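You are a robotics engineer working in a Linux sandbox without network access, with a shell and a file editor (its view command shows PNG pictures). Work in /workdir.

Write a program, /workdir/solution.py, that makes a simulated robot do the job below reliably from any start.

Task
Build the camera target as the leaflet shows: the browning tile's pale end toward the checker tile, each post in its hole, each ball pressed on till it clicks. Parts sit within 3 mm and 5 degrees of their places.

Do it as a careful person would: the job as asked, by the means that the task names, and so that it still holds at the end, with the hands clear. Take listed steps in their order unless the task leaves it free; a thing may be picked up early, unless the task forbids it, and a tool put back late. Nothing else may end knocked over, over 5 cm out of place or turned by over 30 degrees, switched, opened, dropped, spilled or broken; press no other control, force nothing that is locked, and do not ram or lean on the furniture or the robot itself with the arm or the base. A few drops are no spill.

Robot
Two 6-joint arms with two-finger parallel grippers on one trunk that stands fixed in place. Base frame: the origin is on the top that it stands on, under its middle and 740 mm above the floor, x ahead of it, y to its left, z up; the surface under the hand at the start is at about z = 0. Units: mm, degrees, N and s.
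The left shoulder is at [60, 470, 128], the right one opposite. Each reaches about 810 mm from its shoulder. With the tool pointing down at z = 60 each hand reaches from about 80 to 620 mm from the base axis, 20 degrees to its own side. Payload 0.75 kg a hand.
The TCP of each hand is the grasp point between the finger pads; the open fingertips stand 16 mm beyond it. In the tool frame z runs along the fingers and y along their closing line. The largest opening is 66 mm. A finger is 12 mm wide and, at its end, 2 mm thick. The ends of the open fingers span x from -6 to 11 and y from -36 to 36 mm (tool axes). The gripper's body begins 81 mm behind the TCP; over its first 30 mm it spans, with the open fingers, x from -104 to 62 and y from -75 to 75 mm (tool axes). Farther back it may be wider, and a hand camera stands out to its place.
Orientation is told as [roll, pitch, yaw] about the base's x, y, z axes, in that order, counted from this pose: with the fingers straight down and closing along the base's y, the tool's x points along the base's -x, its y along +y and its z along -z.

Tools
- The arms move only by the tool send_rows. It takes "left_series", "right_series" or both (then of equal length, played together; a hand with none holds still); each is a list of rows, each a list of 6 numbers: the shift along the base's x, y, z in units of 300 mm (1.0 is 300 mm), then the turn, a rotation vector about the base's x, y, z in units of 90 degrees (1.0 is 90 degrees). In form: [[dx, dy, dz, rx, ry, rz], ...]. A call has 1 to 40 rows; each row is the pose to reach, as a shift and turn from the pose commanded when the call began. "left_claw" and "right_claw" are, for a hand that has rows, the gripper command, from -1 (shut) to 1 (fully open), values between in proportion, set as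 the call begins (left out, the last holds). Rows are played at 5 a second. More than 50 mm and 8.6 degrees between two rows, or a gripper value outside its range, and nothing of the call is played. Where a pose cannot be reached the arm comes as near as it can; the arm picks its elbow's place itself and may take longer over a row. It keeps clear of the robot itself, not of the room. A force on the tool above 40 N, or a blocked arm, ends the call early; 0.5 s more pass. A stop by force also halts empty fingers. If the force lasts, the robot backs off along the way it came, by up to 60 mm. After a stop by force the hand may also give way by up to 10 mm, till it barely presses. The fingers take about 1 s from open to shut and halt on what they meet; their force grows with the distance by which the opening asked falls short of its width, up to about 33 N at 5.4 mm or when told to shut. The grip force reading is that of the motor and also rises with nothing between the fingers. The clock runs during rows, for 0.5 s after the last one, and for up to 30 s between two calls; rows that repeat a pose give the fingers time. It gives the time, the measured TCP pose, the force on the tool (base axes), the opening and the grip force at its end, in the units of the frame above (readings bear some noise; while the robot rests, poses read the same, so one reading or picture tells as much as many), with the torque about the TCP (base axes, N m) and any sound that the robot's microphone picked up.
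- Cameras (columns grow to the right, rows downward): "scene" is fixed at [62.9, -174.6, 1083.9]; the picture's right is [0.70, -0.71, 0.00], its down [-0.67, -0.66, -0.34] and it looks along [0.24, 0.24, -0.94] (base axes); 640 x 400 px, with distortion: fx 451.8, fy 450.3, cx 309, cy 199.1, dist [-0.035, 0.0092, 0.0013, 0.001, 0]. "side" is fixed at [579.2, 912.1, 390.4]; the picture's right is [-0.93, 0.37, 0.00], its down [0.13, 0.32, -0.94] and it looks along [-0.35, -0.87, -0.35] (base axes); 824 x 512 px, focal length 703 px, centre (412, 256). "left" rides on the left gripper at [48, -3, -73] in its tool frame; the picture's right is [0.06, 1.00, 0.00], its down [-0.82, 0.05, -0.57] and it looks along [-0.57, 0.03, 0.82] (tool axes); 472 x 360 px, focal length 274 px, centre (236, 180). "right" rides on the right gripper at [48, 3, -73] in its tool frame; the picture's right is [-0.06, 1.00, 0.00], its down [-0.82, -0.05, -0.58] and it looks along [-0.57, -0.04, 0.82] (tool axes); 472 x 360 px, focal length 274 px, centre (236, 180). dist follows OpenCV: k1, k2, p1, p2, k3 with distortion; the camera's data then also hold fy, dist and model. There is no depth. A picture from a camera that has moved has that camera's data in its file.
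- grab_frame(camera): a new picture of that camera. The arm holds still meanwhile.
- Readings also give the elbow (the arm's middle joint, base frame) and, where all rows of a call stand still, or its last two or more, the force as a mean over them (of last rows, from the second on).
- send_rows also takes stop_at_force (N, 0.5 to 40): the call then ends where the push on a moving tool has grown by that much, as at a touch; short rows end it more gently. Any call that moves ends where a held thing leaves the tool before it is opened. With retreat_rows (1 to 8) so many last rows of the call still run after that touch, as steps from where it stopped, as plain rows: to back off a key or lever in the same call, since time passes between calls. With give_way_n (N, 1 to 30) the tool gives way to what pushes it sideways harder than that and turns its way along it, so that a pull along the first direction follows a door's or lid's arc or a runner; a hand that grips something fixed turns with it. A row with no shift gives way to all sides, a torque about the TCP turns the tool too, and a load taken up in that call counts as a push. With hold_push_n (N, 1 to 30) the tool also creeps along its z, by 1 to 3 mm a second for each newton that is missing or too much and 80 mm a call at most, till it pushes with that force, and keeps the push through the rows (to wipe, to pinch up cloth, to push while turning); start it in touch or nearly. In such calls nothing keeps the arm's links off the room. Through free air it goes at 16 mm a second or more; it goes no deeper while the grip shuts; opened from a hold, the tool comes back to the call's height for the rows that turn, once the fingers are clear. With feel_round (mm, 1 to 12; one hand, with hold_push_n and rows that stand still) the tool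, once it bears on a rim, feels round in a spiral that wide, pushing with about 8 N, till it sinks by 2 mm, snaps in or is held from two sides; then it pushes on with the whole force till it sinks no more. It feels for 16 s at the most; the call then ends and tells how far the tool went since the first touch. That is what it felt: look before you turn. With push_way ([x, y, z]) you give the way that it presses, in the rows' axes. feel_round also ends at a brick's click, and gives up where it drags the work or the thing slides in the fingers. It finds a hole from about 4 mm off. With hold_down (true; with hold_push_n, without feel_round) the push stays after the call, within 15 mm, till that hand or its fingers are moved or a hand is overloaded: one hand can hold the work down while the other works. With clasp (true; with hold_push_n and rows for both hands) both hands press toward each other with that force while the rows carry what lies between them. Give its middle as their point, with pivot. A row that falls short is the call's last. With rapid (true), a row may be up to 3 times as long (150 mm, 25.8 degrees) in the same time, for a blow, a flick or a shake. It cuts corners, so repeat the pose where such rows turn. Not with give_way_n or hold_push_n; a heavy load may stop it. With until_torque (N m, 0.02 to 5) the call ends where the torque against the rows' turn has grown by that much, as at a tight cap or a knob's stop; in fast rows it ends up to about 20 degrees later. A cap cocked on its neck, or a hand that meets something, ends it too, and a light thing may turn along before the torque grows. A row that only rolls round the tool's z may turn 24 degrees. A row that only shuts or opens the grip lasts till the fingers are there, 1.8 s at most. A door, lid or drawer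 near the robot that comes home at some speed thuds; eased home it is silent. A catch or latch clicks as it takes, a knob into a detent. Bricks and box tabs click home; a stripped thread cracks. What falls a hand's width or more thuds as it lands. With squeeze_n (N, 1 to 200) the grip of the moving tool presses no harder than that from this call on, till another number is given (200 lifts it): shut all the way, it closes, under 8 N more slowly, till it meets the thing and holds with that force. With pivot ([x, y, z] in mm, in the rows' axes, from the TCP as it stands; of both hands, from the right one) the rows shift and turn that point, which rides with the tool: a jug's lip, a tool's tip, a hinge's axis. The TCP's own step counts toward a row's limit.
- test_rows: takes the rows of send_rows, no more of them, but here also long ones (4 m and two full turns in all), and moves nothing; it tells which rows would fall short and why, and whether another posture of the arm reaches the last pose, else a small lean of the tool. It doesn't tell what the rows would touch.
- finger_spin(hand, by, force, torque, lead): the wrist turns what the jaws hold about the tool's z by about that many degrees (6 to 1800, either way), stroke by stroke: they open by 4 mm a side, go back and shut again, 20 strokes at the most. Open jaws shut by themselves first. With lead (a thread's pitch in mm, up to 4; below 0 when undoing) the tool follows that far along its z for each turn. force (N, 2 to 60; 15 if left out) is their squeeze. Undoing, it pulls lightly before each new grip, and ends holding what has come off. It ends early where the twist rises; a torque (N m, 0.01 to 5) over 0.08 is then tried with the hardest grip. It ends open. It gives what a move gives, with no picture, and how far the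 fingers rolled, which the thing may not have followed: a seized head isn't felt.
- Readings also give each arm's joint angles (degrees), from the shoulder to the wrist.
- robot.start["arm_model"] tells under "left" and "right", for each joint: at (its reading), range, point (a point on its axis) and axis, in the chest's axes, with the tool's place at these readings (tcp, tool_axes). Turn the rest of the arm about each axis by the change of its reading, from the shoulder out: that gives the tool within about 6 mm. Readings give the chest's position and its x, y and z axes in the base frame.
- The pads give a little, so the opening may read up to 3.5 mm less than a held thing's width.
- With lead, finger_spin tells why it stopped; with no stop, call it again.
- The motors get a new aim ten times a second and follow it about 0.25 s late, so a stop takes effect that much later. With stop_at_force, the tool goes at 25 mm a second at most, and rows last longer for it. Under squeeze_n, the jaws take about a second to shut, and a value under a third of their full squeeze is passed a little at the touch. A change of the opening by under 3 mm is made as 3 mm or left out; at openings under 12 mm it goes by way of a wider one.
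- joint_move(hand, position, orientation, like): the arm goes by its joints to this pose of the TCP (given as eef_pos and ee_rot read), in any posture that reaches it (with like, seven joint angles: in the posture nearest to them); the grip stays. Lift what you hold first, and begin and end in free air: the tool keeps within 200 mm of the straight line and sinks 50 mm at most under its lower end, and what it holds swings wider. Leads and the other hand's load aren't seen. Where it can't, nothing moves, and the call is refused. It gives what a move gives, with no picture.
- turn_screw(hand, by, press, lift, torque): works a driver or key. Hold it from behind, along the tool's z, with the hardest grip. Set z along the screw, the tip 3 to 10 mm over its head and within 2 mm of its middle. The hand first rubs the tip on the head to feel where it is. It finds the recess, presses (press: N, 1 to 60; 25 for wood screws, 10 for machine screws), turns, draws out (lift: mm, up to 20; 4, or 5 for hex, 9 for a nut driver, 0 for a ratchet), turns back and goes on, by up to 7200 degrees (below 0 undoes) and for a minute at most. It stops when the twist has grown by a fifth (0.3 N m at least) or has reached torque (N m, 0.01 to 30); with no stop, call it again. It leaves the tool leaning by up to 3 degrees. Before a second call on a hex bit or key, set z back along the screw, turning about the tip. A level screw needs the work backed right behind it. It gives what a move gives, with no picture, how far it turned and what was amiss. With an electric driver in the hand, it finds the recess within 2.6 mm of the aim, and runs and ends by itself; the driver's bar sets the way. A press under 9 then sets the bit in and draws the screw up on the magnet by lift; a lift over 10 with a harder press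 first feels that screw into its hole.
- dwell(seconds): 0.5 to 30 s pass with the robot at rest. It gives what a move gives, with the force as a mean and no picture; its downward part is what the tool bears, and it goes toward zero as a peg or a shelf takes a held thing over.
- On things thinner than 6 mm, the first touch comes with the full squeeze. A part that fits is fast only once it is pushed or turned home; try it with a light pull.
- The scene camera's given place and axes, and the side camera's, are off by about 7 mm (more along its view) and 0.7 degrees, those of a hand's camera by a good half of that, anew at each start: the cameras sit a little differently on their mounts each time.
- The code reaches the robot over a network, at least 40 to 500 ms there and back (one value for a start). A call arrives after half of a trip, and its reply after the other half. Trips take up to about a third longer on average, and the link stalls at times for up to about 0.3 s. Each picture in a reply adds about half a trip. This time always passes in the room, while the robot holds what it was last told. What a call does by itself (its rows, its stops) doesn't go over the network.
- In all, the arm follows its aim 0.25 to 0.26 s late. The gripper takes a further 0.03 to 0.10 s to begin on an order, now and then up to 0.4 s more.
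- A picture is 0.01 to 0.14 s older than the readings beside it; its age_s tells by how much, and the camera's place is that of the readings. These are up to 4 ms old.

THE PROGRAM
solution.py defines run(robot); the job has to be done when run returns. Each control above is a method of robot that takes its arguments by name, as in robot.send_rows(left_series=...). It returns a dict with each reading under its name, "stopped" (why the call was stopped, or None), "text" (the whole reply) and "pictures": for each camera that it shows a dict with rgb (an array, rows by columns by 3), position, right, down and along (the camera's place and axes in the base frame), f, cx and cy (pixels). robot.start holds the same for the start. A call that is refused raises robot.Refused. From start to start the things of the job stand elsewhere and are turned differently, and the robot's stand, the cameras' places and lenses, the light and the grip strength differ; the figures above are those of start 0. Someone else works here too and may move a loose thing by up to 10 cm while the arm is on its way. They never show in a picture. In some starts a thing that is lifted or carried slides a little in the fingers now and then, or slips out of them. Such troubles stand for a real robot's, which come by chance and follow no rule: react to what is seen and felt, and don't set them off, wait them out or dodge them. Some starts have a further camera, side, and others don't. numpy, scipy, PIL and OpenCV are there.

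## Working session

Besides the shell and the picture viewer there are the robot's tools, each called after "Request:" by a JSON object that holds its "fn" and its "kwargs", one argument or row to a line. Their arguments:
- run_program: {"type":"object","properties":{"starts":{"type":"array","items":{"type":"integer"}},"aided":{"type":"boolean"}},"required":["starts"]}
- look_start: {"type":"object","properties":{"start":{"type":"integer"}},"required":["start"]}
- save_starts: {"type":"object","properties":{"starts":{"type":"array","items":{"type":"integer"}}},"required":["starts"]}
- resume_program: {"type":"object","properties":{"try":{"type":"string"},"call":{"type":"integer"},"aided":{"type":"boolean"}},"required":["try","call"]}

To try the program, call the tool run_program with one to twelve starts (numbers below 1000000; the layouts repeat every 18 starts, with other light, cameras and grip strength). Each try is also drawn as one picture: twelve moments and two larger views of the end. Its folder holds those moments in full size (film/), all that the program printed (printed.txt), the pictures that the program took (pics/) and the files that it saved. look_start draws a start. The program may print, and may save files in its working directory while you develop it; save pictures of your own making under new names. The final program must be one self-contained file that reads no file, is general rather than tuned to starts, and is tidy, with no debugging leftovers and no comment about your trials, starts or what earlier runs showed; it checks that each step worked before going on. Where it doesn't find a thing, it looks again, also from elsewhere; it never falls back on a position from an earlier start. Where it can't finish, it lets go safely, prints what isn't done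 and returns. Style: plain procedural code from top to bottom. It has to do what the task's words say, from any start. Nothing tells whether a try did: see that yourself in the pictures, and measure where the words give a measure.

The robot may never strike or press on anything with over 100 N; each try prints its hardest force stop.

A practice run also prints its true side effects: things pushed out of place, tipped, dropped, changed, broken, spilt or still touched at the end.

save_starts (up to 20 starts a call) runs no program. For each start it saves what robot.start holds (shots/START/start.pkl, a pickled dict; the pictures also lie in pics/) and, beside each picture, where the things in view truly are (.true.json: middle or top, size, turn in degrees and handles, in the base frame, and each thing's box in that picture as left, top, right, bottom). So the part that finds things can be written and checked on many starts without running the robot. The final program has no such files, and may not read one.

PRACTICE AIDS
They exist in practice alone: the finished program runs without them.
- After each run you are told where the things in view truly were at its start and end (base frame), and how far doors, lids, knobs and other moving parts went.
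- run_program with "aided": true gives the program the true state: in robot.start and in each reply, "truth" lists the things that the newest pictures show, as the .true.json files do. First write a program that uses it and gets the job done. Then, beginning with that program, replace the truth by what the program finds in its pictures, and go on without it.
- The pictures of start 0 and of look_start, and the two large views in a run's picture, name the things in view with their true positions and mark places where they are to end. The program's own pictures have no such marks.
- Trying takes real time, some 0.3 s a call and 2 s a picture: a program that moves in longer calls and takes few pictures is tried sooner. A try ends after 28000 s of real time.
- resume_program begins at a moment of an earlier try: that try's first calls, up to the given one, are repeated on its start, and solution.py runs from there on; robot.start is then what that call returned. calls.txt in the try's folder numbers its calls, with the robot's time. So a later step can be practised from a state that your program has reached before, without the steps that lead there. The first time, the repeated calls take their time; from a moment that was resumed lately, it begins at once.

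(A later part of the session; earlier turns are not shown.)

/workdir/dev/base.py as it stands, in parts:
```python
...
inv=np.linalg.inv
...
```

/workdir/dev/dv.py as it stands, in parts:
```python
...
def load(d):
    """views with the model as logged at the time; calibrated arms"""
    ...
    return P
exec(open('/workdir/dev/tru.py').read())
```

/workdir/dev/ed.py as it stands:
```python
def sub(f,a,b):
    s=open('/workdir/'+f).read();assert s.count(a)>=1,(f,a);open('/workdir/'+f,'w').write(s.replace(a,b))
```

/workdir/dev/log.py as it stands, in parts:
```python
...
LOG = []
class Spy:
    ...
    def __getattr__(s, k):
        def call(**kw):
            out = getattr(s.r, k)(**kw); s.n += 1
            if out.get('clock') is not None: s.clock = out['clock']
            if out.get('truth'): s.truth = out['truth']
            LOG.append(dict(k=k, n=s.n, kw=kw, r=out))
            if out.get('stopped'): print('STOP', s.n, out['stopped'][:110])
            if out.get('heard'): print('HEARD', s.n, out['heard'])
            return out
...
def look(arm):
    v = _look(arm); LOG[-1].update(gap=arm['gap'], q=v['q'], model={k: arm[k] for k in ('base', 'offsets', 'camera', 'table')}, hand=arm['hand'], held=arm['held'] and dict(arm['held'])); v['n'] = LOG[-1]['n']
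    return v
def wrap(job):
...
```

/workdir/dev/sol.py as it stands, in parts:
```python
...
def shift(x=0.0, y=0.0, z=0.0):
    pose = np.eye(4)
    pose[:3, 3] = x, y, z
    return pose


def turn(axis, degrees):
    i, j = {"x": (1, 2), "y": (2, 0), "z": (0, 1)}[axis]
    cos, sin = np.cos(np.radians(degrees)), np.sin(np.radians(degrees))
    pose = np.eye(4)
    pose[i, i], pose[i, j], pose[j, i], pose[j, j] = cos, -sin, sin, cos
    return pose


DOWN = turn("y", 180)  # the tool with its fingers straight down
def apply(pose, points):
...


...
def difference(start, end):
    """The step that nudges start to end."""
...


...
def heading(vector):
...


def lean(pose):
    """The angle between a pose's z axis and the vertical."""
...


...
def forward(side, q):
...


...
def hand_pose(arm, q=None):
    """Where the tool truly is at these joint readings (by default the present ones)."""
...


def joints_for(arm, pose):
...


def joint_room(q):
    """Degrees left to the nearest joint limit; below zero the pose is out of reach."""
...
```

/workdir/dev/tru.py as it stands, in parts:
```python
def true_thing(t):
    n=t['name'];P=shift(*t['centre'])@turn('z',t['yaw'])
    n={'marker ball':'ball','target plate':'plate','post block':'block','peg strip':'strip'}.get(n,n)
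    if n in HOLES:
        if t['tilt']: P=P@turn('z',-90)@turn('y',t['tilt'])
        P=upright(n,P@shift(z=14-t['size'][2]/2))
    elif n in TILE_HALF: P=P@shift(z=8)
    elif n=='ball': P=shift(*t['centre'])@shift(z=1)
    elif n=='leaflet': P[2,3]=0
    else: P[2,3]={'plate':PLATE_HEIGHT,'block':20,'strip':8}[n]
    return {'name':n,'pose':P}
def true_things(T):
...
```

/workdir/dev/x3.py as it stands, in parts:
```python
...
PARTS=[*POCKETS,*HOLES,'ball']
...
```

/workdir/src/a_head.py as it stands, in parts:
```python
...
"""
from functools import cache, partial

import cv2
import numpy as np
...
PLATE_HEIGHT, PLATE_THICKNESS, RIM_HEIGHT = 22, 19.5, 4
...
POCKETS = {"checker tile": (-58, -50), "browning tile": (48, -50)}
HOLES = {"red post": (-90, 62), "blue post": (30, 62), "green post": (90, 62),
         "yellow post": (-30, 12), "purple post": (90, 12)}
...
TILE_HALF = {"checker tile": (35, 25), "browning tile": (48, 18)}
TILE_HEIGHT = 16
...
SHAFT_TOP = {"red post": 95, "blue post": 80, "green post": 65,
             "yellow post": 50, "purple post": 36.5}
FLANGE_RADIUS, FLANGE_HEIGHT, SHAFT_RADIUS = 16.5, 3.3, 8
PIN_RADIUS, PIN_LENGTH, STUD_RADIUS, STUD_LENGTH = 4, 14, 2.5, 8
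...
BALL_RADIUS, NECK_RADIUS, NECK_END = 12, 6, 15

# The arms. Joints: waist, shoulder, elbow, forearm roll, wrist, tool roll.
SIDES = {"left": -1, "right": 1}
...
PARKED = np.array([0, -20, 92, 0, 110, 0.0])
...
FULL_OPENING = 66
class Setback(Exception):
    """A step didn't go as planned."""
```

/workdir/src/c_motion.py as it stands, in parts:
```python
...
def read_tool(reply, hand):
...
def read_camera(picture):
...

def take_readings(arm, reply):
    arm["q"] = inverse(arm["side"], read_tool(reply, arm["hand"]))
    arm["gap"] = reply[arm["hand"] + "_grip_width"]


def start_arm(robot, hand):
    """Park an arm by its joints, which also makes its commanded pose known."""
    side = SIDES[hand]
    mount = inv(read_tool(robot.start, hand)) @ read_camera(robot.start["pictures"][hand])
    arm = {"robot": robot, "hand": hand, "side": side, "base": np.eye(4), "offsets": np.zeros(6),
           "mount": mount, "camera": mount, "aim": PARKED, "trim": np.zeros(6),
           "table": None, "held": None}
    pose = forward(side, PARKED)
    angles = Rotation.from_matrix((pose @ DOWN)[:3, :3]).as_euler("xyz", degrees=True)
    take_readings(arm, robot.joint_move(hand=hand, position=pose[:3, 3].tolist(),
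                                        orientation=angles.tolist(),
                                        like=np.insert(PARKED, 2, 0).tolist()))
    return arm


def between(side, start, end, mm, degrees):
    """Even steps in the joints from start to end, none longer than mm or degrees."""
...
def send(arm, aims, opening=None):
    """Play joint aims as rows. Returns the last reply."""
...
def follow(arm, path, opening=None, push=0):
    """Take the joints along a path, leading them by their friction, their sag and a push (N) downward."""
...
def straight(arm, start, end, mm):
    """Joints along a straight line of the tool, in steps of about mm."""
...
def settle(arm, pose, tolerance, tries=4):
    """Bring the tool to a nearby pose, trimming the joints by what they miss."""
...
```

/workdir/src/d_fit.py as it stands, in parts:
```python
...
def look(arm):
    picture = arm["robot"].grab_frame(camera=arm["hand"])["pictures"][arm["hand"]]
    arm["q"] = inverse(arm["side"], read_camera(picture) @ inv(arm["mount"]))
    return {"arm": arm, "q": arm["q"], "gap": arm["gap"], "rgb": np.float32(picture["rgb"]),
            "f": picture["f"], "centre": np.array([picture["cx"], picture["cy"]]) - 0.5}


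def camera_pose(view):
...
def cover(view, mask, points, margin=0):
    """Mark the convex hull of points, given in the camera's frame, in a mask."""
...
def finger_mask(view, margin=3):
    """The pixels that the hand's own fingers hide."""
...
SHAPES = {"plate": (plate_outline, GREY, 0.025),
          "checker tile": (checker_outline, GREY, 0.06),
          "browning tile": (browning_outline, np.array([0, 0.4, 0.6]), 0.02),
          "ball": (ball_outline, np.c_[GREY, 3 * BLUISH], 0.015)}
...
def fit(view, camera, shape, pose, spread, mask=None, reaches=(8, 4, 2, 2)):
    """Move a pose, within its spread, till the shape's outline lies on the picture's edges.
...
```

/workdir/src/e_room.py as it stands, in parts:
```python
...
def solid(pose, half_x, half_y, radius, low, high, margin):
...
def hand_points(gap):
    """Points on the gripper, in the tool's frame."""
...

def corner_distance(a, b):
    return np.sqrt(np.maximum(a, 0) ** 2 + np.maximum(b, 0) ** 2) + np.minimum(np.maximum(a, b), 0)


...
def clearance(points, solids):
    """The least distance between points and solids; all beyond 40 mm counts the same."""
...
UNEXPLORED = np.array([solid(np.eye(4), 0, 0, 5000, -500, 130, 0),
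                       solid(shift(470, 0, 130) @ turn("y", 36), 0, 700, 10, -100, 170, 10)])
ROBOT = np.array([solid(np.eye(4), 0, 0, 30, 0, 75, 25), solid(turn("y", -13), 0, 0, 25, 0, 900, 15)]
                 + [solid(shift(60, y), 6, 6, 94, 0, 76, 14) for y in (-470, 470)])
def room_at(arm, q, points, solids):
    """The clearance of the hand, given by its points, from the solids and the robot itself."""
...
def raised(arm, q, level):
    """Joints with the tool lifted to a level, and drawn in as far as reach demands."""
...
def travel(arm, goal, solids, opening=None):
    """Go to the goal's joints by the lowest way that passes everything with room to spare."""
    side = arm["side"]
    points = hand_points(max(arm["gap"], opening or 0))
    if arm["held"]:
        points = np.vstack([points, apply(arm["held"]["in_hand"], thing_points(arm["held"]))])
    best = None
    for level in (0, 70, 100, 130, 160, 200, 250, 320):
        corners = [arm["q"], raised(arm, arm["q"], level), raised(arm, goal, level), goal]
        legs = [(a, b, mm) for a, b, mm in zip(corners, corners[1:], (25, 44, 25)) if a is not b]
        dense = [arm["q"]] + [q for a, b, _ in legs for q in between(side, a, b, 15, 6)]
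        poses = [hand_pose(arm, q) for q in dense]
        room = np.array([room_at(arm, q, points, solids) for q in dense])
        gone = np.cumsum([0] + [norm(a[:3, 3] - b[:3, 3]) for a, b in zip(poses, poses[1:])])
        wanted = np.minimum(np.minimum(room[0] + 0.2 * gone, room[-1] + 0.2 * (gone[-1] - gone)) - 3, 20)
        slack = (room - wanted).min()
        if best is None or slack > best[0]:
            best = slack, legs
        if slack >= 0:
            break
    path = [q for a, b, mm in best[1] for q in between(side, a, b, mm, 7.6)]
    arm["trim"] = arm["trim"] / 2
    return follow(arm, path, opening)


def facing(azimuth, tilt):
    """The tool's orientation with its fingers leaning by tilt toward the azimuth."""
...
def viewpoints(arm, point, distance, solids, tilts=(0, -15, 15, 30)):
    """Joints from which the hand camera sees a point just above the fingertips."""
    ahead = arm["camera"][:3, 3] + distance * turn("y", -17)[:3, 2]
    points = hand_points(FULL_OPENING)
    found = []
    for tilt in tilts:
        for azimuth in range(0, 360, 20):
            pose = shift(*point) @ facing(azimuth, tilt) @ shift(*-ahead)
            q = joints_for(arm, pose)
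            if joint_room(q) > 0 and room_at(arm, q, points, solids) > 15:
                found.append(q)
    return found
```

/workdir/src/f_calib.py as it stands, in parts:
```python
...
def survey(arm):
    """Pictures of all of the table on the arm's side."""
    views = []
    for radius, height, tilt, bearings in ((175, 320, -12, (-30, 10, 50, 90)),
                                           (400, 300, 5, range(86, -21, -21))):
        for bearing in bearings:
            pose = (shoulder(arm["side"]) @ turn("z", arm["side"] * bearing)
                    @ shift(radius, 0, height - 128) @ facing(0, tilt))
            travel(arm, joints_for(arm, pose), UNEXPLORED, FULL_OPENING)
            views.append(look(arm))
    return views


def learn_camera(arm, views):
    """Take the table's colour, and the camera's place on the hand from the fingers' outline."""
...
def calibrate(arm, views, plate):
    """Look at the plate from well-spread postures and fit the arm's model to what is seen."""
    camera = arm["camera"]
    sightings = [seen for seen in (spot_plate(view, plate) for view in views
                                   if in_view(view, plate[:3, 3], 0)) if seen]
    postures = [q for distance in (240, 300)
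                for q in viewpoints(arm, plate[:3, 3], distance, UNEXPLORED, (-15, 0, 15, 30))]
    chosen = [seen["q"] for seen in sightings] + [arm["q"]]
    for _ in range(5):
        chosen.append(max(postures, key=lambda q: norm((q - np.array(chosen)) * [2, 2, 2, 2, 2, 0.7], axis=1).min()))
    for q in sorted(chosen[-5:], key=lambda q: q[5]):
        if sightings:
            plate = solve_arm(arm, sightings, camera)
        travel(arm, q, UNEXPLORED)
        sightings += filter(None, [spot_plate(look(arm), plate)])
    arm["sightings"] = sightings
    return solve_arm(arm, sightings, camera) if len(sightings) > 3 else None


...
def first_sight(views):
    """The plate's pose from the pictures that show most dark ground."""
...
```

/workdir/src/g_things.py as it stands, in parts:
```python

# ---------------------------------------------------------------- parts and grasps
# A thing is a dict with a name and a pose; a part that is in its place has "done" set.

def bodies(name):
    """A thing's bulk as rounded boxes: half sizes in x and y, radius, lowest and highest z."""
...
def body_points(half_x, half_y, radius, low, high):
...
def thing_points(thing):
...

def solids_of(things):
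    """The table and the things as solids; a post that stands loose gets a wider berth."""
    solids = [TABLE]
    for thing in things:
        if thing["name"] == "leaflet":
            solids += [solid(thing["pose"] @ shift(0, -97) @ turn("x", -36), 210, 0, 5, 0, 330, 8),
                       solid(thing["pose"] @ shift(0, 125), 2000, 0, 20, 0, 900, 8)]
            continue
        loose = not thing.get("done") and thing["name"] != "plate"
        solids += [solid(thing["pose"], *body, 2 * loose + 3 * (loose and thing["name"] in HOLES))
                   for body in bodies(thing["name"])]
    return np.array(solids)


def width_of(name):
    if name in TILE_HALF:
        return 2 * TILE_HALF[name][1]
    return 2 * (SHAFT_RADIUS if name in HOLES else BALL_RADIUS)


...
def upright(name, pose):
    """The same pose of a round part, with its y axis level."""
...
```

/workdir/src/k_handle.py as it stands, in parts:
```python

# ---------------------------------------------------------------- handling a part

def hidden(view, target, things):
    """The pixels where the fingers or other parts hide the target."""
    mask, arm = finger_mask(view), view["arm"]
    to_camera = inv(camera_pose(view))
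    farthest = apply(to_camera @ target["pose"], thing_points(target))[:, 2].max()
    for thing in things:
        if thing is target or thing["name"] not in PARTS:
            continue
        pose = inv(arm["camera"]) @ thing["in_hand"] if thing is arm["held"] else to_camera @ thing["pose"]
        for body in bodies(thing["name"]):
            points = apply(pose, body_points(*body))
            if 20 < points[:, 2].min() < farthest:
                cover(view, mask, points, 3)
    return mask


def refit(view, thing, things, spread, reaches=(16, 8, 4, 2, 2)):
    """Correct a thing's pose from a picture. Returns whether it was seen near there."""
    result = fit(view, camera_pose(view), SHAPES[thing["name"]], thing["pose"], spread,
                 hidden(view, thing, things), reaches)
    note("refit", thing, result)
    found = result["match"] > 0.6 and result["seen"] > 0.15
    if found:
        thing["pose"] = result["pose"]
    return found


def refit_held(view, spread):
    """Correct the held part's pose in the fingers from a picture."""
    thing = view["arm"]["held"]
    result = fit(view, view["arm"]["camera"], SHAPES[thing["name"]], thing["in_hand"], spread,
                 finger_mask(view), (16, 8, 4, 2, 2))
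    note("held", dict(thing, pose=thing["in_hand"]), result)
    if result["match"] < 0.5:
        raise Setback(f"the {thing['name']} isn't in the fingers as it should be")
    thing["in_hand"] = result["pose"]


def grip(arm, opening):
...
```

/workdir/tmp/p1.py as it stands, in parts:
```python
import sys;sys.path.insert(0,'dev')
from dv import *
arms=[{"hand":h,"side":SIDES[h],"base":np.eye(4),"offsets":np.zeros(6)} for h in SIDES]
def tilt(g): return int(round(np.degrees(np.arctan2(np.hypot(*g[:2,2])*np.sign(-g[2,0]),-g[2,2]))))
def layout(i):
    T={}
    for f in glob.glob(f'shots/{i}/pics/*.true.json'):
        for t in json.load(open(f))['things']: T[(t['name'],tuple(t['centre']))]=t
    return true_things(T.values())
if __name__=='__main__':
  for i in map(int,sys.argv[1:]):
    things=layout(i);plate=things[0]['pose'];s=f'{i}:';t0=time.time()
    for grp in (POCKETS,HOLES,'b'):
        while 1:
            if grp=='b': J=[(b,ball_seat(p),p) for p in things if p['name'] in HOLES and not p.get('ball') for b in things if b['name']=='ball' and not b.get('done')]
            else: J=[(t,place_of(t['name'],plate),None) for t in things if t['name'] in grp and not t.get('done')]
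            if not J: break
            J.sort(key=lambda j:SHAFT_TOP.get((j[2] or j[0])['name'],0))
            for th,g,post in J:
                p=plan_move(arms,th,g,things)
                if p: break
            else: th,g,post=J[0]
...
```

View /workdir/tmp/a.png

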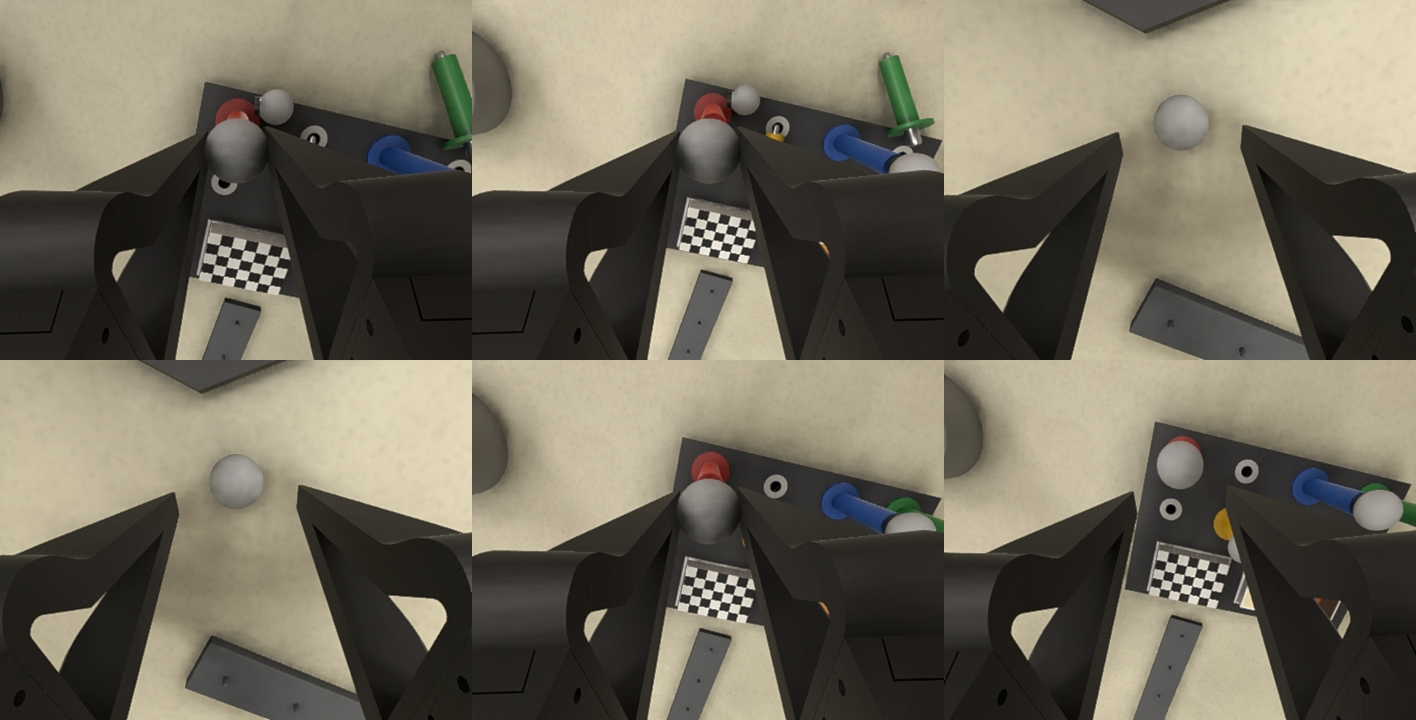

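```bash
cd /workdir && cp -r src tmp/src_014 && python - <<'E'
import sys;sys.path.insert(0,'dev')
from ed import sub
import json,glob
# lying tilts
S=set()
for f in glob.glob('shots/*/pics/*.true.json'):
    for t in json.load(open(f))['things']:
        if t['tilt']: S.add((t['name'],t['tilt'],t['centre'][2]))
print(sorted(S))
sub('src/a_head.py','''# The arms. Joints''','''PARTS = [*POCKETS, *HOLES, "ball"]

# The arms. Joints''')
sub('src/c_motion.py','''def start_arm(robot, hand):
    """Park an arm by its joints, which also makes its commanded pose known."""
    side = SIDES[hand]
    mount = inv(read_tool(robot.start, hand)) @ read_camera(robot.start["pictures"][hand])
    arm = {"robot": robot, "hand": hand, "side": side, "base": np.eye(4), "offsets": np.zeros(6),
           "mount": mount, "camera": mount, "aim": PARKED, "trim": np.zeros(6),
           "table": None, "held": None}
    pose = forward(side, PARKED)
    angles = Rotation.from_matrix((pose @ DOWN)[:3, :3]).as_euler("xyz", degrees=True)
    take_readings(arm, robot.joint_move(hand=hand, position=pose[:3, 3].tolist(),
                                        orientation=angles.tolist(),
                                        like=np.insert(PARKED, 2, 0).tolist()))
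    return arm
''','''def home(arm):
    """Park an arm by its joints, which also makes its commanded pose known."""
    pose = forward(arm["side"], PARKED)
    angles = Rotation.from_matrix((pose @ DOWN)[:3, :3]).as_euler("xyz", degrees=True)
    take_readings(arm, arm["robot"].joint_move(
        hand=arm["hand"], position=pose[:3, 3].tolist(), orientation=angles.tolist(),
        like=np.insert(PARKED, 2, 0).tolist()))
    arm["aim"], arm["trim"] = PARKED, np.zeros(6)


def start_arm(robot, hand):
    mount = inv(read_tool(robot.start, hand)) @ read_camera(robot.start["pictures"][hand])
    arm = {"robot": robot, "hand": hand, "side": SIDES[hand], "base": np.eye(4), "offsets": np.zeros(6),
           "mount": mount, "camera": mount, "table": None, "held": None, "clicked": False}
    home(arm)
    return arm
''')
sub('src/c_motion.py','''        take_readings(arm, reply)
        trouble''','''        take_readings(arm, reply)
        arm["clicked"] |= "snap" in str(reply.get("heard"))
        trouble''')
sub('src/d_fit.py','''    return {"arm": arm, "q": arm["q"], "gap": arm["gap"], "rgb"''','''    return {"arm": arm, "q": arm["q"], "gap": arm["gap"], "held": arm["held"], "rgb"''')
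sub('src/e_room.py','''    points = hand_points(max(arm["gap"], opening or 0))
    if arm["held"]:
        points = np.vstack([points, apply(arm["held"]["in_hand"], thing_points(arm["held"]))])
    best = None''','''    points = loaded_hand(arm, max(arm["gap"], opening or 0))
    best = None''')
sub('src/e_room.py','''def corner_distance''','''def loaded_hand(arm, gap):
    """Points on the gripper and on what it holds."""
    points, held = hand_points(round(gap)), arm["held"]
    return np.vstack([points, apply(held["in_hand"], thing_points(held))]) if held else points


def corner_distance''')
sub('src/e_room.py','''    points = hand_points(FULL_OPENING)
    found = []''','''    points = loaded_hand(arm, FULL_OPENING)
    found = []''')
sub('src/f_calib.py','''travel(arm, joints_for(arm, pose), UNEXPLORED, FULL_OPENING)''','''travel(arm, joints_for(arm, pose), UNEXPLORED, None if arm["held"] else FULL_OPENING)''')
sub('src/f_calib.py','''    arm["sightings"] = sightings
''','')
s=open('src/g_things.py').read()
head=s[:s.index('def width_of')]
head=head.replace('''# ---------------------------------------------------------------- parts and grasps
# A thing is a dict with a name and a pose; a part that is in its place has "done" set.''','''# ---------------------------------------------------------------- things
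# A thing is a dict with a name and a pose. A part that is in its place also has "on",
# the plate or post that bears it, and "local", its pose there. The plate comes first.''')
head=head.replace('''solid(thing["pose"] @ shift(0, -97) @ turn("x", -36), 210, 0, 5, 0, 330, 8),
                       solid(thing["pose"] @ shift(0, 125), 2000, 0, 20, 0, 900, 8)]''','''solid(thing["pose"] @ BOARD, 210, 0, 5, 0, 312, 8),
                       solid(shift(thing["pose"][0, 3] + 125), 0, 2000, 20, 0, 900, 8)]''')
head=head.replace('not thing.get("done") and','"on" not in thing and')
head=head.replace('''def solids_of(things):''','''BOARD = shift(0, -102) @ turn("x", -30)  # the leaflet's slanted face, in its x and z


def solids_of(things):''')
head+='''def carry_along(things):
    """Let the parts that are in their places follow the plate."""
    for thing in things:
        if "on" in thing:
            thing["pose"] = thing["on"]["pose"] @ thing["local"]


def rest_pose(name, lying=False):
    """A part's pose as it stands or lies on the table at the origin."""
    if name in TILE_HALF:
        return shift(z=TILE_HEIGHT)
    if not lying:
        return shift(z=PIN_LENGTH if name in HOLES else NECK_END)
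    if name == "ball":
        return shift(z=BALL_RADIUS) @ turn("y", 74)
    slope = heading((SHAFT_TOP[name] - FLANGE_HEIGHT, FLANGE_RADIUS - SHAFT_RADIUS))
    return shift(z=FLANGE_RADIUS) @ turn("y", 90 + slope)
'''
open('src/g_things.py','w').write(head)
open('src/j_plan.py','w').write('''

# ---------------------------------------------------------------- planning
# A job is a part, what it is to go on, and its pose there. A way to hold a part is
# a cost, an arm and the tool's pose in the part's frame.

GROUND = {"name": "table", "pose": np.eye(4)}


def width_of(name):
    if name in TILE_HALF:
        return 2 * TILE_HALF[name][1]
    return 2 * (SHAFT_RADIUS if name in HOLES else BALL_RADIUS)


def grasps_of(name):
    """The grasps of a part, as pairs of a cost and the tool's pose in the part's frame."""
    if name in TILE_HALF:
        return [(abs(tilt) / 10,
                 shift(z=5 * abs(np.sin(np.radians(tilt))) - 9) @ facing(azimuth, tilt) @ shift(-3.5, 0, -16))
                for tilt in (0, 15, -15, 30, -30) for azimuth in (0, 180)]
    pad = shift(-3.5, 0, -9)
    if name == "ball":
        return [(abs(tilt) / 10, facing(0, tilt) @ pad) for tilt in (0, 15, -15, 30, 45, -45)]
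    grasps = []
    for tilt in (0, 15, 30, 45, 60, -45, 75, 95, 115, 135):
        lowest = max(20, SHAFT_TOP[name] + STUD_LENGTH - 50 / max(np.cos(np.radians(tilt)), 0.1))
        grasps += [(min(abs(tilt - 20) / 20, 3) + height / 25 + 2 * (tilt < 0), shift(z=height) @ facing(0, tilt) @ pad)
                   for height in np.arange(lowest, SHAFT_TOP[name] - 9, 15)[:3]]
    return grasps


def ways_to_hold(arms, thing):
    for arm in arms:
        if arm["held"] is thing:
            return [(0, arm, inv(thing["in_hand"]))]
    return [(cost, arm, grasp) for cost, grasp in sorted(grasps_of(thing["name"]), key=lambda pair: pair[0])
            for arm in arms]


def spins_of(name):
    """The turns about a part's z axis that leave it looking the same."""
    degrees = {"checker tile": [0, 180], "browning tile": [0]}.get(name, range(0, 360, 15))
    return [turn("z", angle) for angle in degrees]


def strain(q):
    """A cost that grows as a posture gets stretched, twisted or near a limit."""
    if joint_room(q) < 0:
        return np.inf
    return 12 / (joint_room(q) + 2) + abs(q[3]) / 40 + abs(q[5]) / 200 + (max(90 - q[2], 0) / 35) ** 2


def crowding(arm, tool, points, solids):
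    """A cost that grows as the hand comes near things at a tool pose and on the way there."""
    q, spare = joints_for(arm, tool), 20
    if clearance(apply(tool, points), solids[:2]) < -1:
        return np.inf
    for pose in (tool, tool @ shift(z=-25), tool @ shift(z=-50), shift(z=35) @ tool):
        passed = joints_for(arm, pose)
        spare = min(spare, room_at(arm, passed, points, solids[2:]))
        if spare < 0 or joint_room(passed) < 0 or abs(passed - q).max() > 40:
            return np.inf
    return 20 / (spare + 2) - 20 / 22


def best_spin(way, name, pose, solids, slack, budget=np.inf):
    """The cheapest turn of a grasp about a part at a pose, as cost and spin (None if none will do)."""
    _, arm, grasp = way
    points = hand_points(min(width_of(name) + slack, FULL_OPENING))
    tools = [(spin, pose @ spin @ grasp) for spin in spins_of(name)]
    options = [(strain(joints_for(arm, tool)), spin, tool) for spin, tool in tools if abs(tool[2, 1]) < 0.14]
    best = budget, None
    for cost, spin, tool in sorted(options, key=lambda option: option[0]):
        if cost < best[0]:
            cost += crowding(arm, tool, points, solids)
        if cost < best[0]:
            best = cost, spin
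    return best


def plan_move(ways, job, things):
    """The cheapest way to do a job with one grasp; None if there is none."""
    thing, support, local = job
    name, goal, plan, budget = thing["name"], support["pose"] @ local, None, np.inf
    others = [other for other in things if other is not thing]
    solids = solids_of(others)
    loose = [other for other in others if other["name"] in PARTS and "on" not in other]
    if clearance(apply(goal, thing_points(thing)), solids_of(loose)[1:]) < 0:
        return None
    for way in ways:
        cost, arm, grasp = way
        taking, take = (0, np.eye(4)) if arm["held"] else best_spin(way, name, thing["pose"], solids, 24, budget - cost)
        if take is None:
            continue
        giving, give = best_spin(way, name, goal, solids, 12, budget - cost - taking)
        if give is not None:
            budget = cost + taking + giving
            plan = {"cost": budget, "arm": arm, "thing": thing, "grasp": take @ grasp,
                    "on": support, "local": local @ give @ inv(take)}
    return plan


def free_places(thing, things):
    """Poses in which a part could rest on the bare table, those nearest the plate first."""
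    name, points = thing["name"], thing_points(thing)
    solids = np.vstack([solids_of([other for other in things if other is not thing])[1:], ROBOT])
    spots = [(x, y) for x in range(120, 501, 45) for y in range(-380, 441, 45)]
    spots.sort(key=lambda spot: norm(spot - things[0]["pose"][:2, 3]) + 0.5 * abs(spot[1]))
    for index, spot in enumerate(spots):
        for yaw in [0] if name == "ball" else range(20 * index % 60, 360, 60):
            pose = shift(*spot) @ turn("z", yaw) @ rest_pose(name, name in HOLES)
            if clearance(apply(pose, points), solids) > 25:
                yield pose


def plan_relay(ways, job, things):
    """A move to a place on the table from where the job can be done with a new grasp."""
    (takers, givers), (thing, support, local) = ways, job
    others = [other for other in things if other is not thing]
    solids, name, plans = solids_of(others), thing["name"], []
    takers = [way for way in takers
              if way[1]["held"] or best_spin(way, name, thing["pose"], solids, 24)[1] is not None]
    givers = [way for way in givers if best_spin(way, name, support["pose"] @ local, solids, 12)[1] is not None]
    for place in free_places(thing, things) if takers and givers else ():
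        first = plan_move(takers, (thing, GROUND, place), things)
        second = first and plan_move(givers, ({"name": name, "pose": place}, support, local), others)
        if second:
            plans.append(dict(first, cost=first["cost"] + second["cost"]))
        if len(plans) == 8:
            break
    return min(plans, key=lambda plan: plan["cost"], default=None)


def plan_set_down(arms, thing, things):
    """A move to any free place on the table; a post that can't be laid down is stood up."""
    ways, name = ways_to_hold(arms, thing), thing["name"]
    for standing in (False, True):
        for place in islice(free_places(thing, things), 150):
            place = shift(*place[:2, 3]) @ rest_pose(name) if standing else place
            plan = plan_move(ways, (thing, GROUND, place), things)
            if plan:
                return plan
    return None


def open_jobs(things):
    """The jobs that are left in each of the leaflet's steps, the lowest first."""
    plate = things[0]
    loose = sorted((thing for thing in things if "on" not in thing), key=lambda thing: SHAFT_TOP.get(thing["name"], 0))
    bare = [post for post in things if post["name"] in HOLES and "on" in post
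            and not any(thing.get("on") is post for thing in things)]
    return [[(tile, plate, shift(*POCKETS[tile["name"]], TILE_HEIGHT)) for tile in loose if tile["name"] in POCKETS],
            [(post, plate, shift(*HOLES[post["name"]])) for post in loose if post["name"] in HOLES],
            [(ball, post, shift(z=SHAFT_TOP[post["name"]] + NECK_END))
             for post in sorted(bare, key=lambda post: SHAFT_TOP[post["name"]])
             for ball in loose if ball["name"] == "ball"]]


def next_plan(arms, things):
    """The next move: a part straight to its place if possible, else by way of the table."""
    held = next((arm["held"] for arm in arms if arm["held"]), None)
    for jobs in open_jobs(things):
        if held and jobs and not any(job[0] is held for job in jobs):
            break
        jobs = [job for job in jobs if not held or job[0] is held]
        for job in jobs:
            plan = plan_move(ways_to_hold(arms, job[0]), job, things)
            if plan:
                return plan
        for job in jobs:
            fresh = ways_to_hold(arms, {"name": job[0]["name"]})
            plan = plan_relay((ways_to_hold(arms, job[0]), fresh), job, things)
            if plan:
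                return plan
    return held and plan_set_down(arms, held, things)
''')
sub('src/j_plan.py','''(0, np.eye(4)) if arm["held"] else best_spin''','''(0, np.eye(4)) if arm["held"] is thing else best_spin''')
sub('src/a_head.py','from functools import cache, partial\n','from functools import cache, partial\nfrom itertools import islice\n')
open('src/k_handle.py','w').write('''

# ---------------------------------------------------------------- handling a part

def hidden(view, target, things):
    """The pixels where the fingers or other parts hide the target."""
    mask, arm = finger_mask(view), view["arm"]
    to_camera = inv(camera_pose(view))
    farthest = apply(to_camera @ target["pose"], thing_points(target))[:, 2].max()
    for thing in things:
        if thing is target or thing["name"] not in PARTS:
            continue
        pose = inv(arm["camera"]) @ thing["in_hand"] if thing is view["held"] else to_camera @ thing["pose"]
        for body in bodies(thing["name"]):
            points = apply(pose, body_points(*body))
            if 20 < points[:, 2].min() < farthest:
                cover(view, mask, points, 3)
    return mask


def refit(view, thing, things, spread, least_seen=0.15, reaches=(16, 8, 4, 2, 2)):
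    """Correct a thing's pose from a picture. Returns whether it was seen near there."""
    result = fit(view, camera_pose(view), SHAPES[thing["name"]], thing["pose"], spread,
                 hidden(view, thing, things), reaches)
    note("refit", thing, result)
    found = result["match"] > 0.6 and result["seen"] > least_seen
    if found:
        thing["pose"] = result["pose"]
    return found


def refit_held(view, spread):
    """Correct the held part's pose in the fingers from a picture."""
    thing = view["held"]
    result = fit(view, view["arm"]["camera"], SHAPES[thing["name"]], thing["in_hand"], spread,
                 finger_mask(view), (16, 8, 4, 2, 2))
    note("held", dict(thing, pose=thing["in_hand"]), result)
    if result["match"] < 0.5:
        raise Setback(f"the {thing['name']} isn't in the fingers as it should be")
    thing["in_hand"] = result["pose"]


def inspect(arm, thing, point, near, things, opening=None):
    """Before the hand goes down, see from above that a thing is still where it was."""
    solids = solids_of([other for other in things if other is not arm["held"]])
    postures = viewpoints(arm, point, 230, solids)
    for q in sorted(postures, key=lambda q: norm((q - near) * [2, 2, 2, 2, 2, 1]))[:12:4]:
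        travel(arm, q, solids, opening)
        if refit(look(arm), thing, things, [8, 8, 5, 1, 1, 4]):
            carry_along(things)
            return
    raise Setback(f"the {thing['name']} isn't where it was")


def grip(arm, opening):
    return send(arm, [arm["aim"]] * 5, opening)


def holds(arm, name):
    return abs(arm["gap"] - width_of(name) + 1.5) < 3.5


def pick(plan, things):
    arm, thing, grasp = plan["arm"], plan["thing"], plan["grasp"]
    name = thing["name"]
    opening = min(width_of(name) + 24, FULL_OPENING)
    inspect(arm, thing, thing["pose"][:3, 3], joints_for(arm, thing["pose"] @ grasp), things, opening)
    travel(arm, joints_for(arm, thing["pose"] @ grasp @ shift(z=-50)), solids_of(things))
    for back in (25, 0):
        if not refit(look(arm), thing, things, [5, 5, 3, 1, 1, 4]):
            raise Setback(f"the {name} isn't where it was")
        settle(arm, thing["pose"] @ grasp @ shift(z=-back), 0.7 + back / 20)
    grip(arm, 0)
    note("gap", arm)
    if not holds(arm, name):
        raise Setback(f"the fingers missed the {name}")
    arm["held"], thing["in_hand"] = thing, inv(hand_pose(arm)) @ thing["pose"]
    thing["in_hand"][1, 3] = 0
    follow(arm, straight(arm, hand_pose(arm), shift(z=35) @ hand_pose(arm), 12))
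    refit_held(look(arm), [2, 0.5, 2, 1, 4, 1])


def aim_at(arm, goal, height=0):
    """The tool pose that holds the part at a height over a goal."""
    return shift(z=height) @ goal @ inv(arm["held"]["in_hand"])


def offset_from(arm, goal):
    """How far the held part is from a goal."""
    return difference(goal, hand_pose(arm) @ arm["held"]["in_hand"])[:3]


def line_up(plan, things, entry):
    """Bring the held part to just above where it enters its place. Returns that place."""
    arm, support, plate = plan["arm"], plan["on"], things[0]
    goal = support["pose"] @ plan["local"]
    if support is not GROUND:
        inspect(arm, plate, goal[:3, 3], joints_for(arm, aim_at(arm, goal)), things)
        goal = support["pose"] @ plan["local"]
    solids = solids_of([thing for thing in things if thing is not arm["held"]])
    travel(arm, joints_for(arm, aim_at(arm, goal, entry + 30)), solids)
    for height, spread in ((12, 3), (3, 1)):
        view = look(arm)
        refit_held(view, [1, 0.5, 1, 1, 3, 1])
        if support is not GROUND:
            refit(view, plate, things, np.repeat([spread, spread / 3], 3), 0.05)
            carry_along(things)
        if support["name"] in HOLES:
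            refit(view, support, things, [0.7, 0.7, 0.3, 1, 1, 1], 0.05, (8, 4, 2, 2))
        goal = support["pose"] @ plan["local"]
        settle(arm, aim_at(arm, goal, entry + height), 0.6 + height / 13)
    return goal


def work_in(arm, goal, entry):
    """Lower the held part past the height where it enters, rubbing in widening circles if it won't."""
    centre = np.array([0, 0, entry - 4.0])
    for radius in (0, 1, 1.5, 2, 2, 2.5, 3, 3.5):
        angles = np.linspace(0, 720, 25 if radius else 0)
        spiral = [apply(turn("z", angle), (radius * min(angle / 90, 1, (720 - angle) / 270), 0, 0)) for angle in angles]
        path = [joints_for(arm, aim_at(arm, shift(*centre + point) @ goal)) for point in spiral]
        follow(arm, path or straight(arm, hand_pose(arm), aim_at(arm, goal, entry - 4), 1.5), push=3)
        offset = offset_from(arm, goal)
        note("rub", radius, offset)
        if offset[2] < entry - 2.2:
            return
        centre[:2] = (centre[:2] - 0.4 * offset[:2]).clip(-2, 2)
    raise Setback(f"the {arm['held']['name']} won't go into its place")


def press_home(arm, goal, till_click):
    goal = shift(*offset_from(arm, goal)[:2]) @ goal
    follow(arm, straight(arm, hand_pose(arm), aim_at(arm, goal, -1), 1.5))
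    for push in range(8, 33, 4) if till_click else [4]:
        if not arm["clicked"]:
            follow(arm, [joints_for(arm, aim_at(arm, goal))] * 2, push=push)
            note("push", push, offset_from(arm, goal))
    if till_click and not arm["clicked"]:
        raise Setback("the ball didn't click")


def let_go(arm):
    """Ease off, open the fingers and draw them back."""
    name = arm["held"]["name"]
    follow(arm, [arm["q"]])
    arm["held"] = None
    grip(arm, min(width_of(name) + 12, FULL_OPENING))
    follow(arm, straight(arm, hand_pose(arm), hand_pose(arm) @ shift(z=-50), 12))


def place(plan, things):
    arm, thing, support = plan["arm"], plan["thing"], plan["on"]
    name = thing["name"]
    entry = RIM_HEIGHT if name in POCKETS else PIN_LENGTH if name in HOLES else STUD_LENGTH
    goal = line_up(plan, things, entry * (support is not GROUND))
    arm["clicked"] = False
    if support is not GROUND:
        work_in(arm, goal, entry)
    press_home(arm, goal, support["name"] in HOLES)
    thing["pose"] = goal
    if support is not GROUND:
        thing.update(on=support, local=plan["local"])
    let_go(arm)
    view = look(arm)
    if not refit(view, thing, things, [2, 2, 2, 3, 3, 3]):
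        raise Setback(f"the {name} isn't where it was put")
    miss = difference(goal, thing["pose"])
    note("miss", miss)
    carry_along(things)
    if support is not GROUND and (norm(miss[:3]) > 2.8 or norm(miss[3:]) > 3):
        raise Setback(f"the {name} doesn't sit right")
''')
open('src/m_main.py','w').write('''

# ---------------------------------------------------------------- the job

def withdraw(arm):
    """After a setback: open fingers that hold nothing, lift the hand straight up and park it."""
    for _ in range(3):
        try:
            if arm["held"] and not holds(arm, arm["held"]["name"]):
                arm["held"] = None
            if not arm["held"]:
                grip(arm, min(arm["gap"] + 12, FULL_OPENING))
            follow(arm, between(arm["side"], arm["q"], raised(arm, arm["q"], 260), 25, 6))
            travel(arm, PARKED, UNEXPLORED)
            return home(arm)
        except Setback as setback:
            print("Setback:", setback)


def build(arms, things):
    """Move parts till none is left that can be moved to its place."""
    last = None
    for _ in range(30):
        plan = next_plan(arms, things)
        if last and not (plan and plan["arm"] is last):
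            travel(last, PARKED, solids_of(things))
        if not plan:
            return
        last = plan["arm"]
        note("plan", plan)
        if not last["held"]:
            pick(plan, things)
        place(plan, things)
''')
open('dev/x5.py','w').write('''
NOTES=open('notes.txt','w')
def say(*a): print(robot_.n,*a,file=NOTES,flush=True)
def note(k,*a):
    if k in('refit','held'):
        t,r=a;say('  ',k,t['name'][:5],'m%.2f s%.2f'%(r['match'],r['seen']),difference(t['pose'],r['pose']));LOG.append(dict(k='fit',n=robot_.n,what=k,name=t['name'],prior=t['pose'].copy(),res=r))
    elif k=='gap': say('   gap',a[0]['gap'])
    elif k=='plan':
        p=a[0];say('PLAN',p['thing']['name'],p['thing']['pose'][:3,3],'->',p['on']['name'],p['arm']['hand'],180-lean(p['grasp']).round(),'cost %.1f'%p['cost'],robot_.clock)
    else: say('  ',k,*a)
def truth_things(robot,old,arms):
    T={}
    for c in ['scene','left','right']+['side']*('side' in robot.start['pictures']):
        for t in robot.grab_frame(camera=c).get('truth') or []: T[t['name'],tuple(t['centre'])]=t
    for e in LOG[::-1][:120]:
        if e['k']=='mark': break
        for t in (e.get('r') or {}).get('truth') or []:
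            if not any(k[0]==t['name'] and (t['name']!='marker ball' or norm(np.subtract(k[1],t['centre']))<20) for k in T): T[t['name'],tuple(t['centre'])]=t
    say('TRUTH',[(t['name'],t['centre'],t['yaw'],t['tilt']) for t in T.values()])
    new=true_things(T.values());plate=new[0]
    new.sort(key=lambda t:(t is not plate,t['name']=='ball'))
    for t in new:
        n=t['name']
        if n in POCKETS or n in HOLES:
            l=shift(*POCKETS[n],16) if n in POCKETS else shift(*HOLES[n])
            if norm((plate['pose']@l-t['pose'])[:3,3])<2.5 and lean(t['pose'])<3: t.update(on=plate,local=l)
        if n=='ball':
            for p in new:
                l=shift(z=SHAFT_TOP.get(p['name'],0)+NECK_END)
                if p['name'] in HOLES and 'on' in p and norm((p['pose']@l-t['pose'])[:3,3])<3: t.update(on=p,local=l)
    for a in arms:
        if a['held']: new=[t for t in new if not(t['name']==a['held']['name'] and t['pose'][2,3]>180)]+[a['held']]
    return new
def job(robot):
    global robot_;robot_=robot
    arms=[start_arm(robot,h) for h in SIDES];plate=None
    for arm in arms:
        views=survey(arm);learn_camera(arm,views)
        if plate is None: plate=first_sight(views)
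        arm['plate']=calibrate(arm,views,plate)
        travel(arm,PARKED,UNEXPLORED)
    things=truth_things(robot,None,arms)
    for a in arms:
        a['base']=things[0]['pose']@inv(a['plate'])@a['base']
        LOG.append(dict(k='cal',hand=a['hand'],plate=things[0]['pose'],model={k:a[k] for k in('base','offsets','camera','table')}))
    for attempt in range(4):
        try:
            build(arms,things);break
        except Setback as s:
            print('Setback',robot.n,s);say('SETBACK',s)
            for a in arms: withdraw(a)
            LOG.append(dict(k='mark'))
            for a in arms: survey(a);travel(a,PARKED,UNEXPLORED)
            things=truth_things(robot,things,arms)
    print('done',sum('on' in t for t in things),robot.n,robot.clock)
run=wrap(job)
''')
sub('dev/log.py',"            if out.get('heard'): print(","            if out.get('heard') not in (None,'','snap'): print(")
sub('dev/tru.py',"        P=upright(n,P@shift(z=14-t['size'][2]/2))","        P=P@shift(z=14-t['size'][2]/2)")
open('tmp/p1.py','w').write('''import sys;sys.path.insert(0,'dev')
from dv import *
arms=[{"hand":h,"side":SIDES[h],"base":np.eye(4),"offsets":np.zeros(6),"held":None} for h in SIDES]
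def layout(i):
    T={}
    for f in glob.glob(f'shots/{i}/pics/*.true.json'):
        for t in json.load(open(f))['things']: T[(t['name'],tuple(t['centre']))]=t
    return true_things(T.values())
def sim(things):
    s='';t0=time.time()
    for k in range(30):
        p=next_plan(arms,things)
        if not p: break
        th=p['thing'];th['pose']=p['on']['pose']@p['local']
        s+=f" {th['name'][:2]}[{p['arm']['hand'][0]}{180-lean(p['grasp']):.0f} {p['cost']:.0f}]"
        if p['on'] is GROUND: s+='->(%d,%d)'%tuple(th['pose'][:2,3])
        else: th.update(on=p['on'],local=p['local'])
    return s+' LEFT %s %.0fs'%([t['name'] for t in things if t['name'] in PARTS and 'on' not in t],time.time()-t0)
if __name__=='__main__':
  for i in map(int,sys.argv[1:]): print(i,sim(layout(i)),flush=True)
''')
E
dev/mk.sh; (python tmp/p1.py 0 1 2 3 4 5 6 7 8 > tmp/o1 & python tmp/p1.py 9 10 11 12 13 14 15 16 17 > tmp/o2; wait); cat tmp/o1 tmp/o2
```

```text
[('green post', 98, 12.0), ('purple post', 104, 13.0), ('red post', 95, 12.0), ('red post', 95, 13.0), ('red post', 100, 16.0)]
0  ch[l15 5] br[r15 5] pu[l0 3] ye[l0 3] gr[l0 3] bl[l15 3] re[l60 8] ba[l0 3] ba[r45 9] ba[l15 4] ba[r30 8] ba[r0 2]->(165,-20) ba[l0 1] LEFT [] 7s
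1  ch[r30 10] br[r0 3] pu[l0 5] ye[l0 3] bl[l15 3] re[l75 10] gr[l95 16]->(390,205) gr[l60 9] ba[l0 2] ba[l15 4] ba[l0 2] ba[r30 7] ba[l30 6] LEFT [] 13s
2  ch[r0 2] br[r0 1] pu[l30 6] ye[l15 3] gr[r15 3] bl[l30 6] re[l60 7] ba[r0 1] ba[r0 3] ba[r0 1] ba[r0 2] ba[r30 7] LEFT [] 4s
3  ch[r15 4] br[r0 1] pu[l30 4] ye[l15 2] gr[l30 6] bl[l15 4] re[l60 9] ba[r0 2] ba[r15 5] ba[r30 7] ba[r15 4] ba[r45 9] LEFT [] 4s
4  ch[r15 4] br[r0 1] pu[l30 4] ye[l15 2] gr[r30 5] bl[r15 3] re[l75 9] ba[r15 4] ba[r15 9] ba[r0 2] ba[r15 4] ba[r45 8] LEFT [] 6s
5  ch[r0 2] br[r0 3]->(120,-65) br[l0 2] pu[l15 2] ye[l15 2] gr[l15 2] bl[l0 3] re[l95 16]->(390,70) re[l60 10] ba[r45 9] ba[r15 4] ba[l30 7] ba[l15 4] ba[r0 2] LEFT [] 13s
6  ch[r0 2] br[r0 2] pu[r15 3] ye[l15 3] gr[l30 6] bl[l15 4] re[l60 8] ba[r0 1] ba[r0 3] ba[r0 1] ba[r0 2] ba[l15 3] LEFT [] 4s
7  ch[r30 9] br[r15 5] pu[l15 3] ye[l0 3] gr[l15 5] bl[l15 3] ba[r15 4] ba[r45 9] ba[r30 6] ba[l15 4] LEFT ['red post', 'ball'] 8s
8  ch[r0 1] br[r0 2] pu[l15 3] ye[l15 2] gr[l15 3] bl[l15 3] re[l60 7] ba[r15 5] ba[r0 8] ba[r30 7] ba[r15 6] ba[r15 5] LEFT [] 4s
9  ch[l0 3] br[r30 6] pu[l15 2] ye[l0 2] gr[l15 3] bl[l15 3] re[l60 7] ba[r30 6] ba[l0 1] ba[l0 5] ba[l30 6] ba[r0 2]->(210,-20) ba[l0 1] LEFT [] 9s
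10  br[r15 5] ch[r0 3]->(210,-20) ch[l0 1] pu[l15 2] ye[l0 2] gr[l15 4] bl[l15 3] re[l60 6] ba[l0 3] ba[l0 2] ba[r30 7] ba[l30 6] ba[l0 1] LEFT [] 7s
11  br[r15 5] ch[r0 3]->(120,70) ch[l0 1] pu[l15 3] ye[l0 3] gr[l15 4] bl[l15 3] re[l60 7] ba[l0 3] ba[r45 10] ba[l30 6] ba[l15 3] ba[l15 3] LEFT [] 5s
12  ch[r0 2] br[r0 5]->(165,-65) br[r15 4] pu[l0 3] ye[l15 3] gr[l15 3] bl[l15 3] re[l60 9] ba[r15 5] ba[r0 1] ba[r15 5] ba[l0 3] ba[r15 3] LEFT [] 6s
13  ch[r0 3] br[r15 4] ye[l15 3] gr[l30 4] bl[l15 4] pu[l135 20]->(390,160) pu[l60 10] re[l115 18]->(165,70) re[l75 8] ba[r0 1] ba[r15 4] ba[r0 2] ba[r0 3] ba[r30 7] LEFT [] 12s
14  ch[r0 2] br[r0 1] pu[l15 2] ye[l15 2] gr[l0 3] bl[l15 3] re[l60 9] ba[r15 4] ba[l0 3] ba[r15 5] ba[r15 6] ba[r0 9] LEFT [] 7s
15  ch[r15 6] br[r0 3]->(210,-20) br[l0 2] pu[l15 2] ye[l15 2] gr[l0 3] bl[l15 3] re[l60 7] ba[l0 3] ba[r15 5] ba[r45 10] ba[r30 6] ba[r0 2] LEFT [] 5s
16  ch[r0 1] br[r0 1] pu[l60 9] ye[l0 4] gr[r15 3] bl[l15 3] ba[r15 3] ba[r0 2] ba[r0 1] ba[r0 1] LEFT ['red post', 'ball'] 12s
17  ch[r0 3] br[r0 1] pu[l30 6] ye[l30 5] gr[r30 4] bl[l30 5] re[l75 9] ba[r0 1] ba[r15 5] ba[r0 2] ba[r15 4] ba[r30 8] LEFT [] 4s
```

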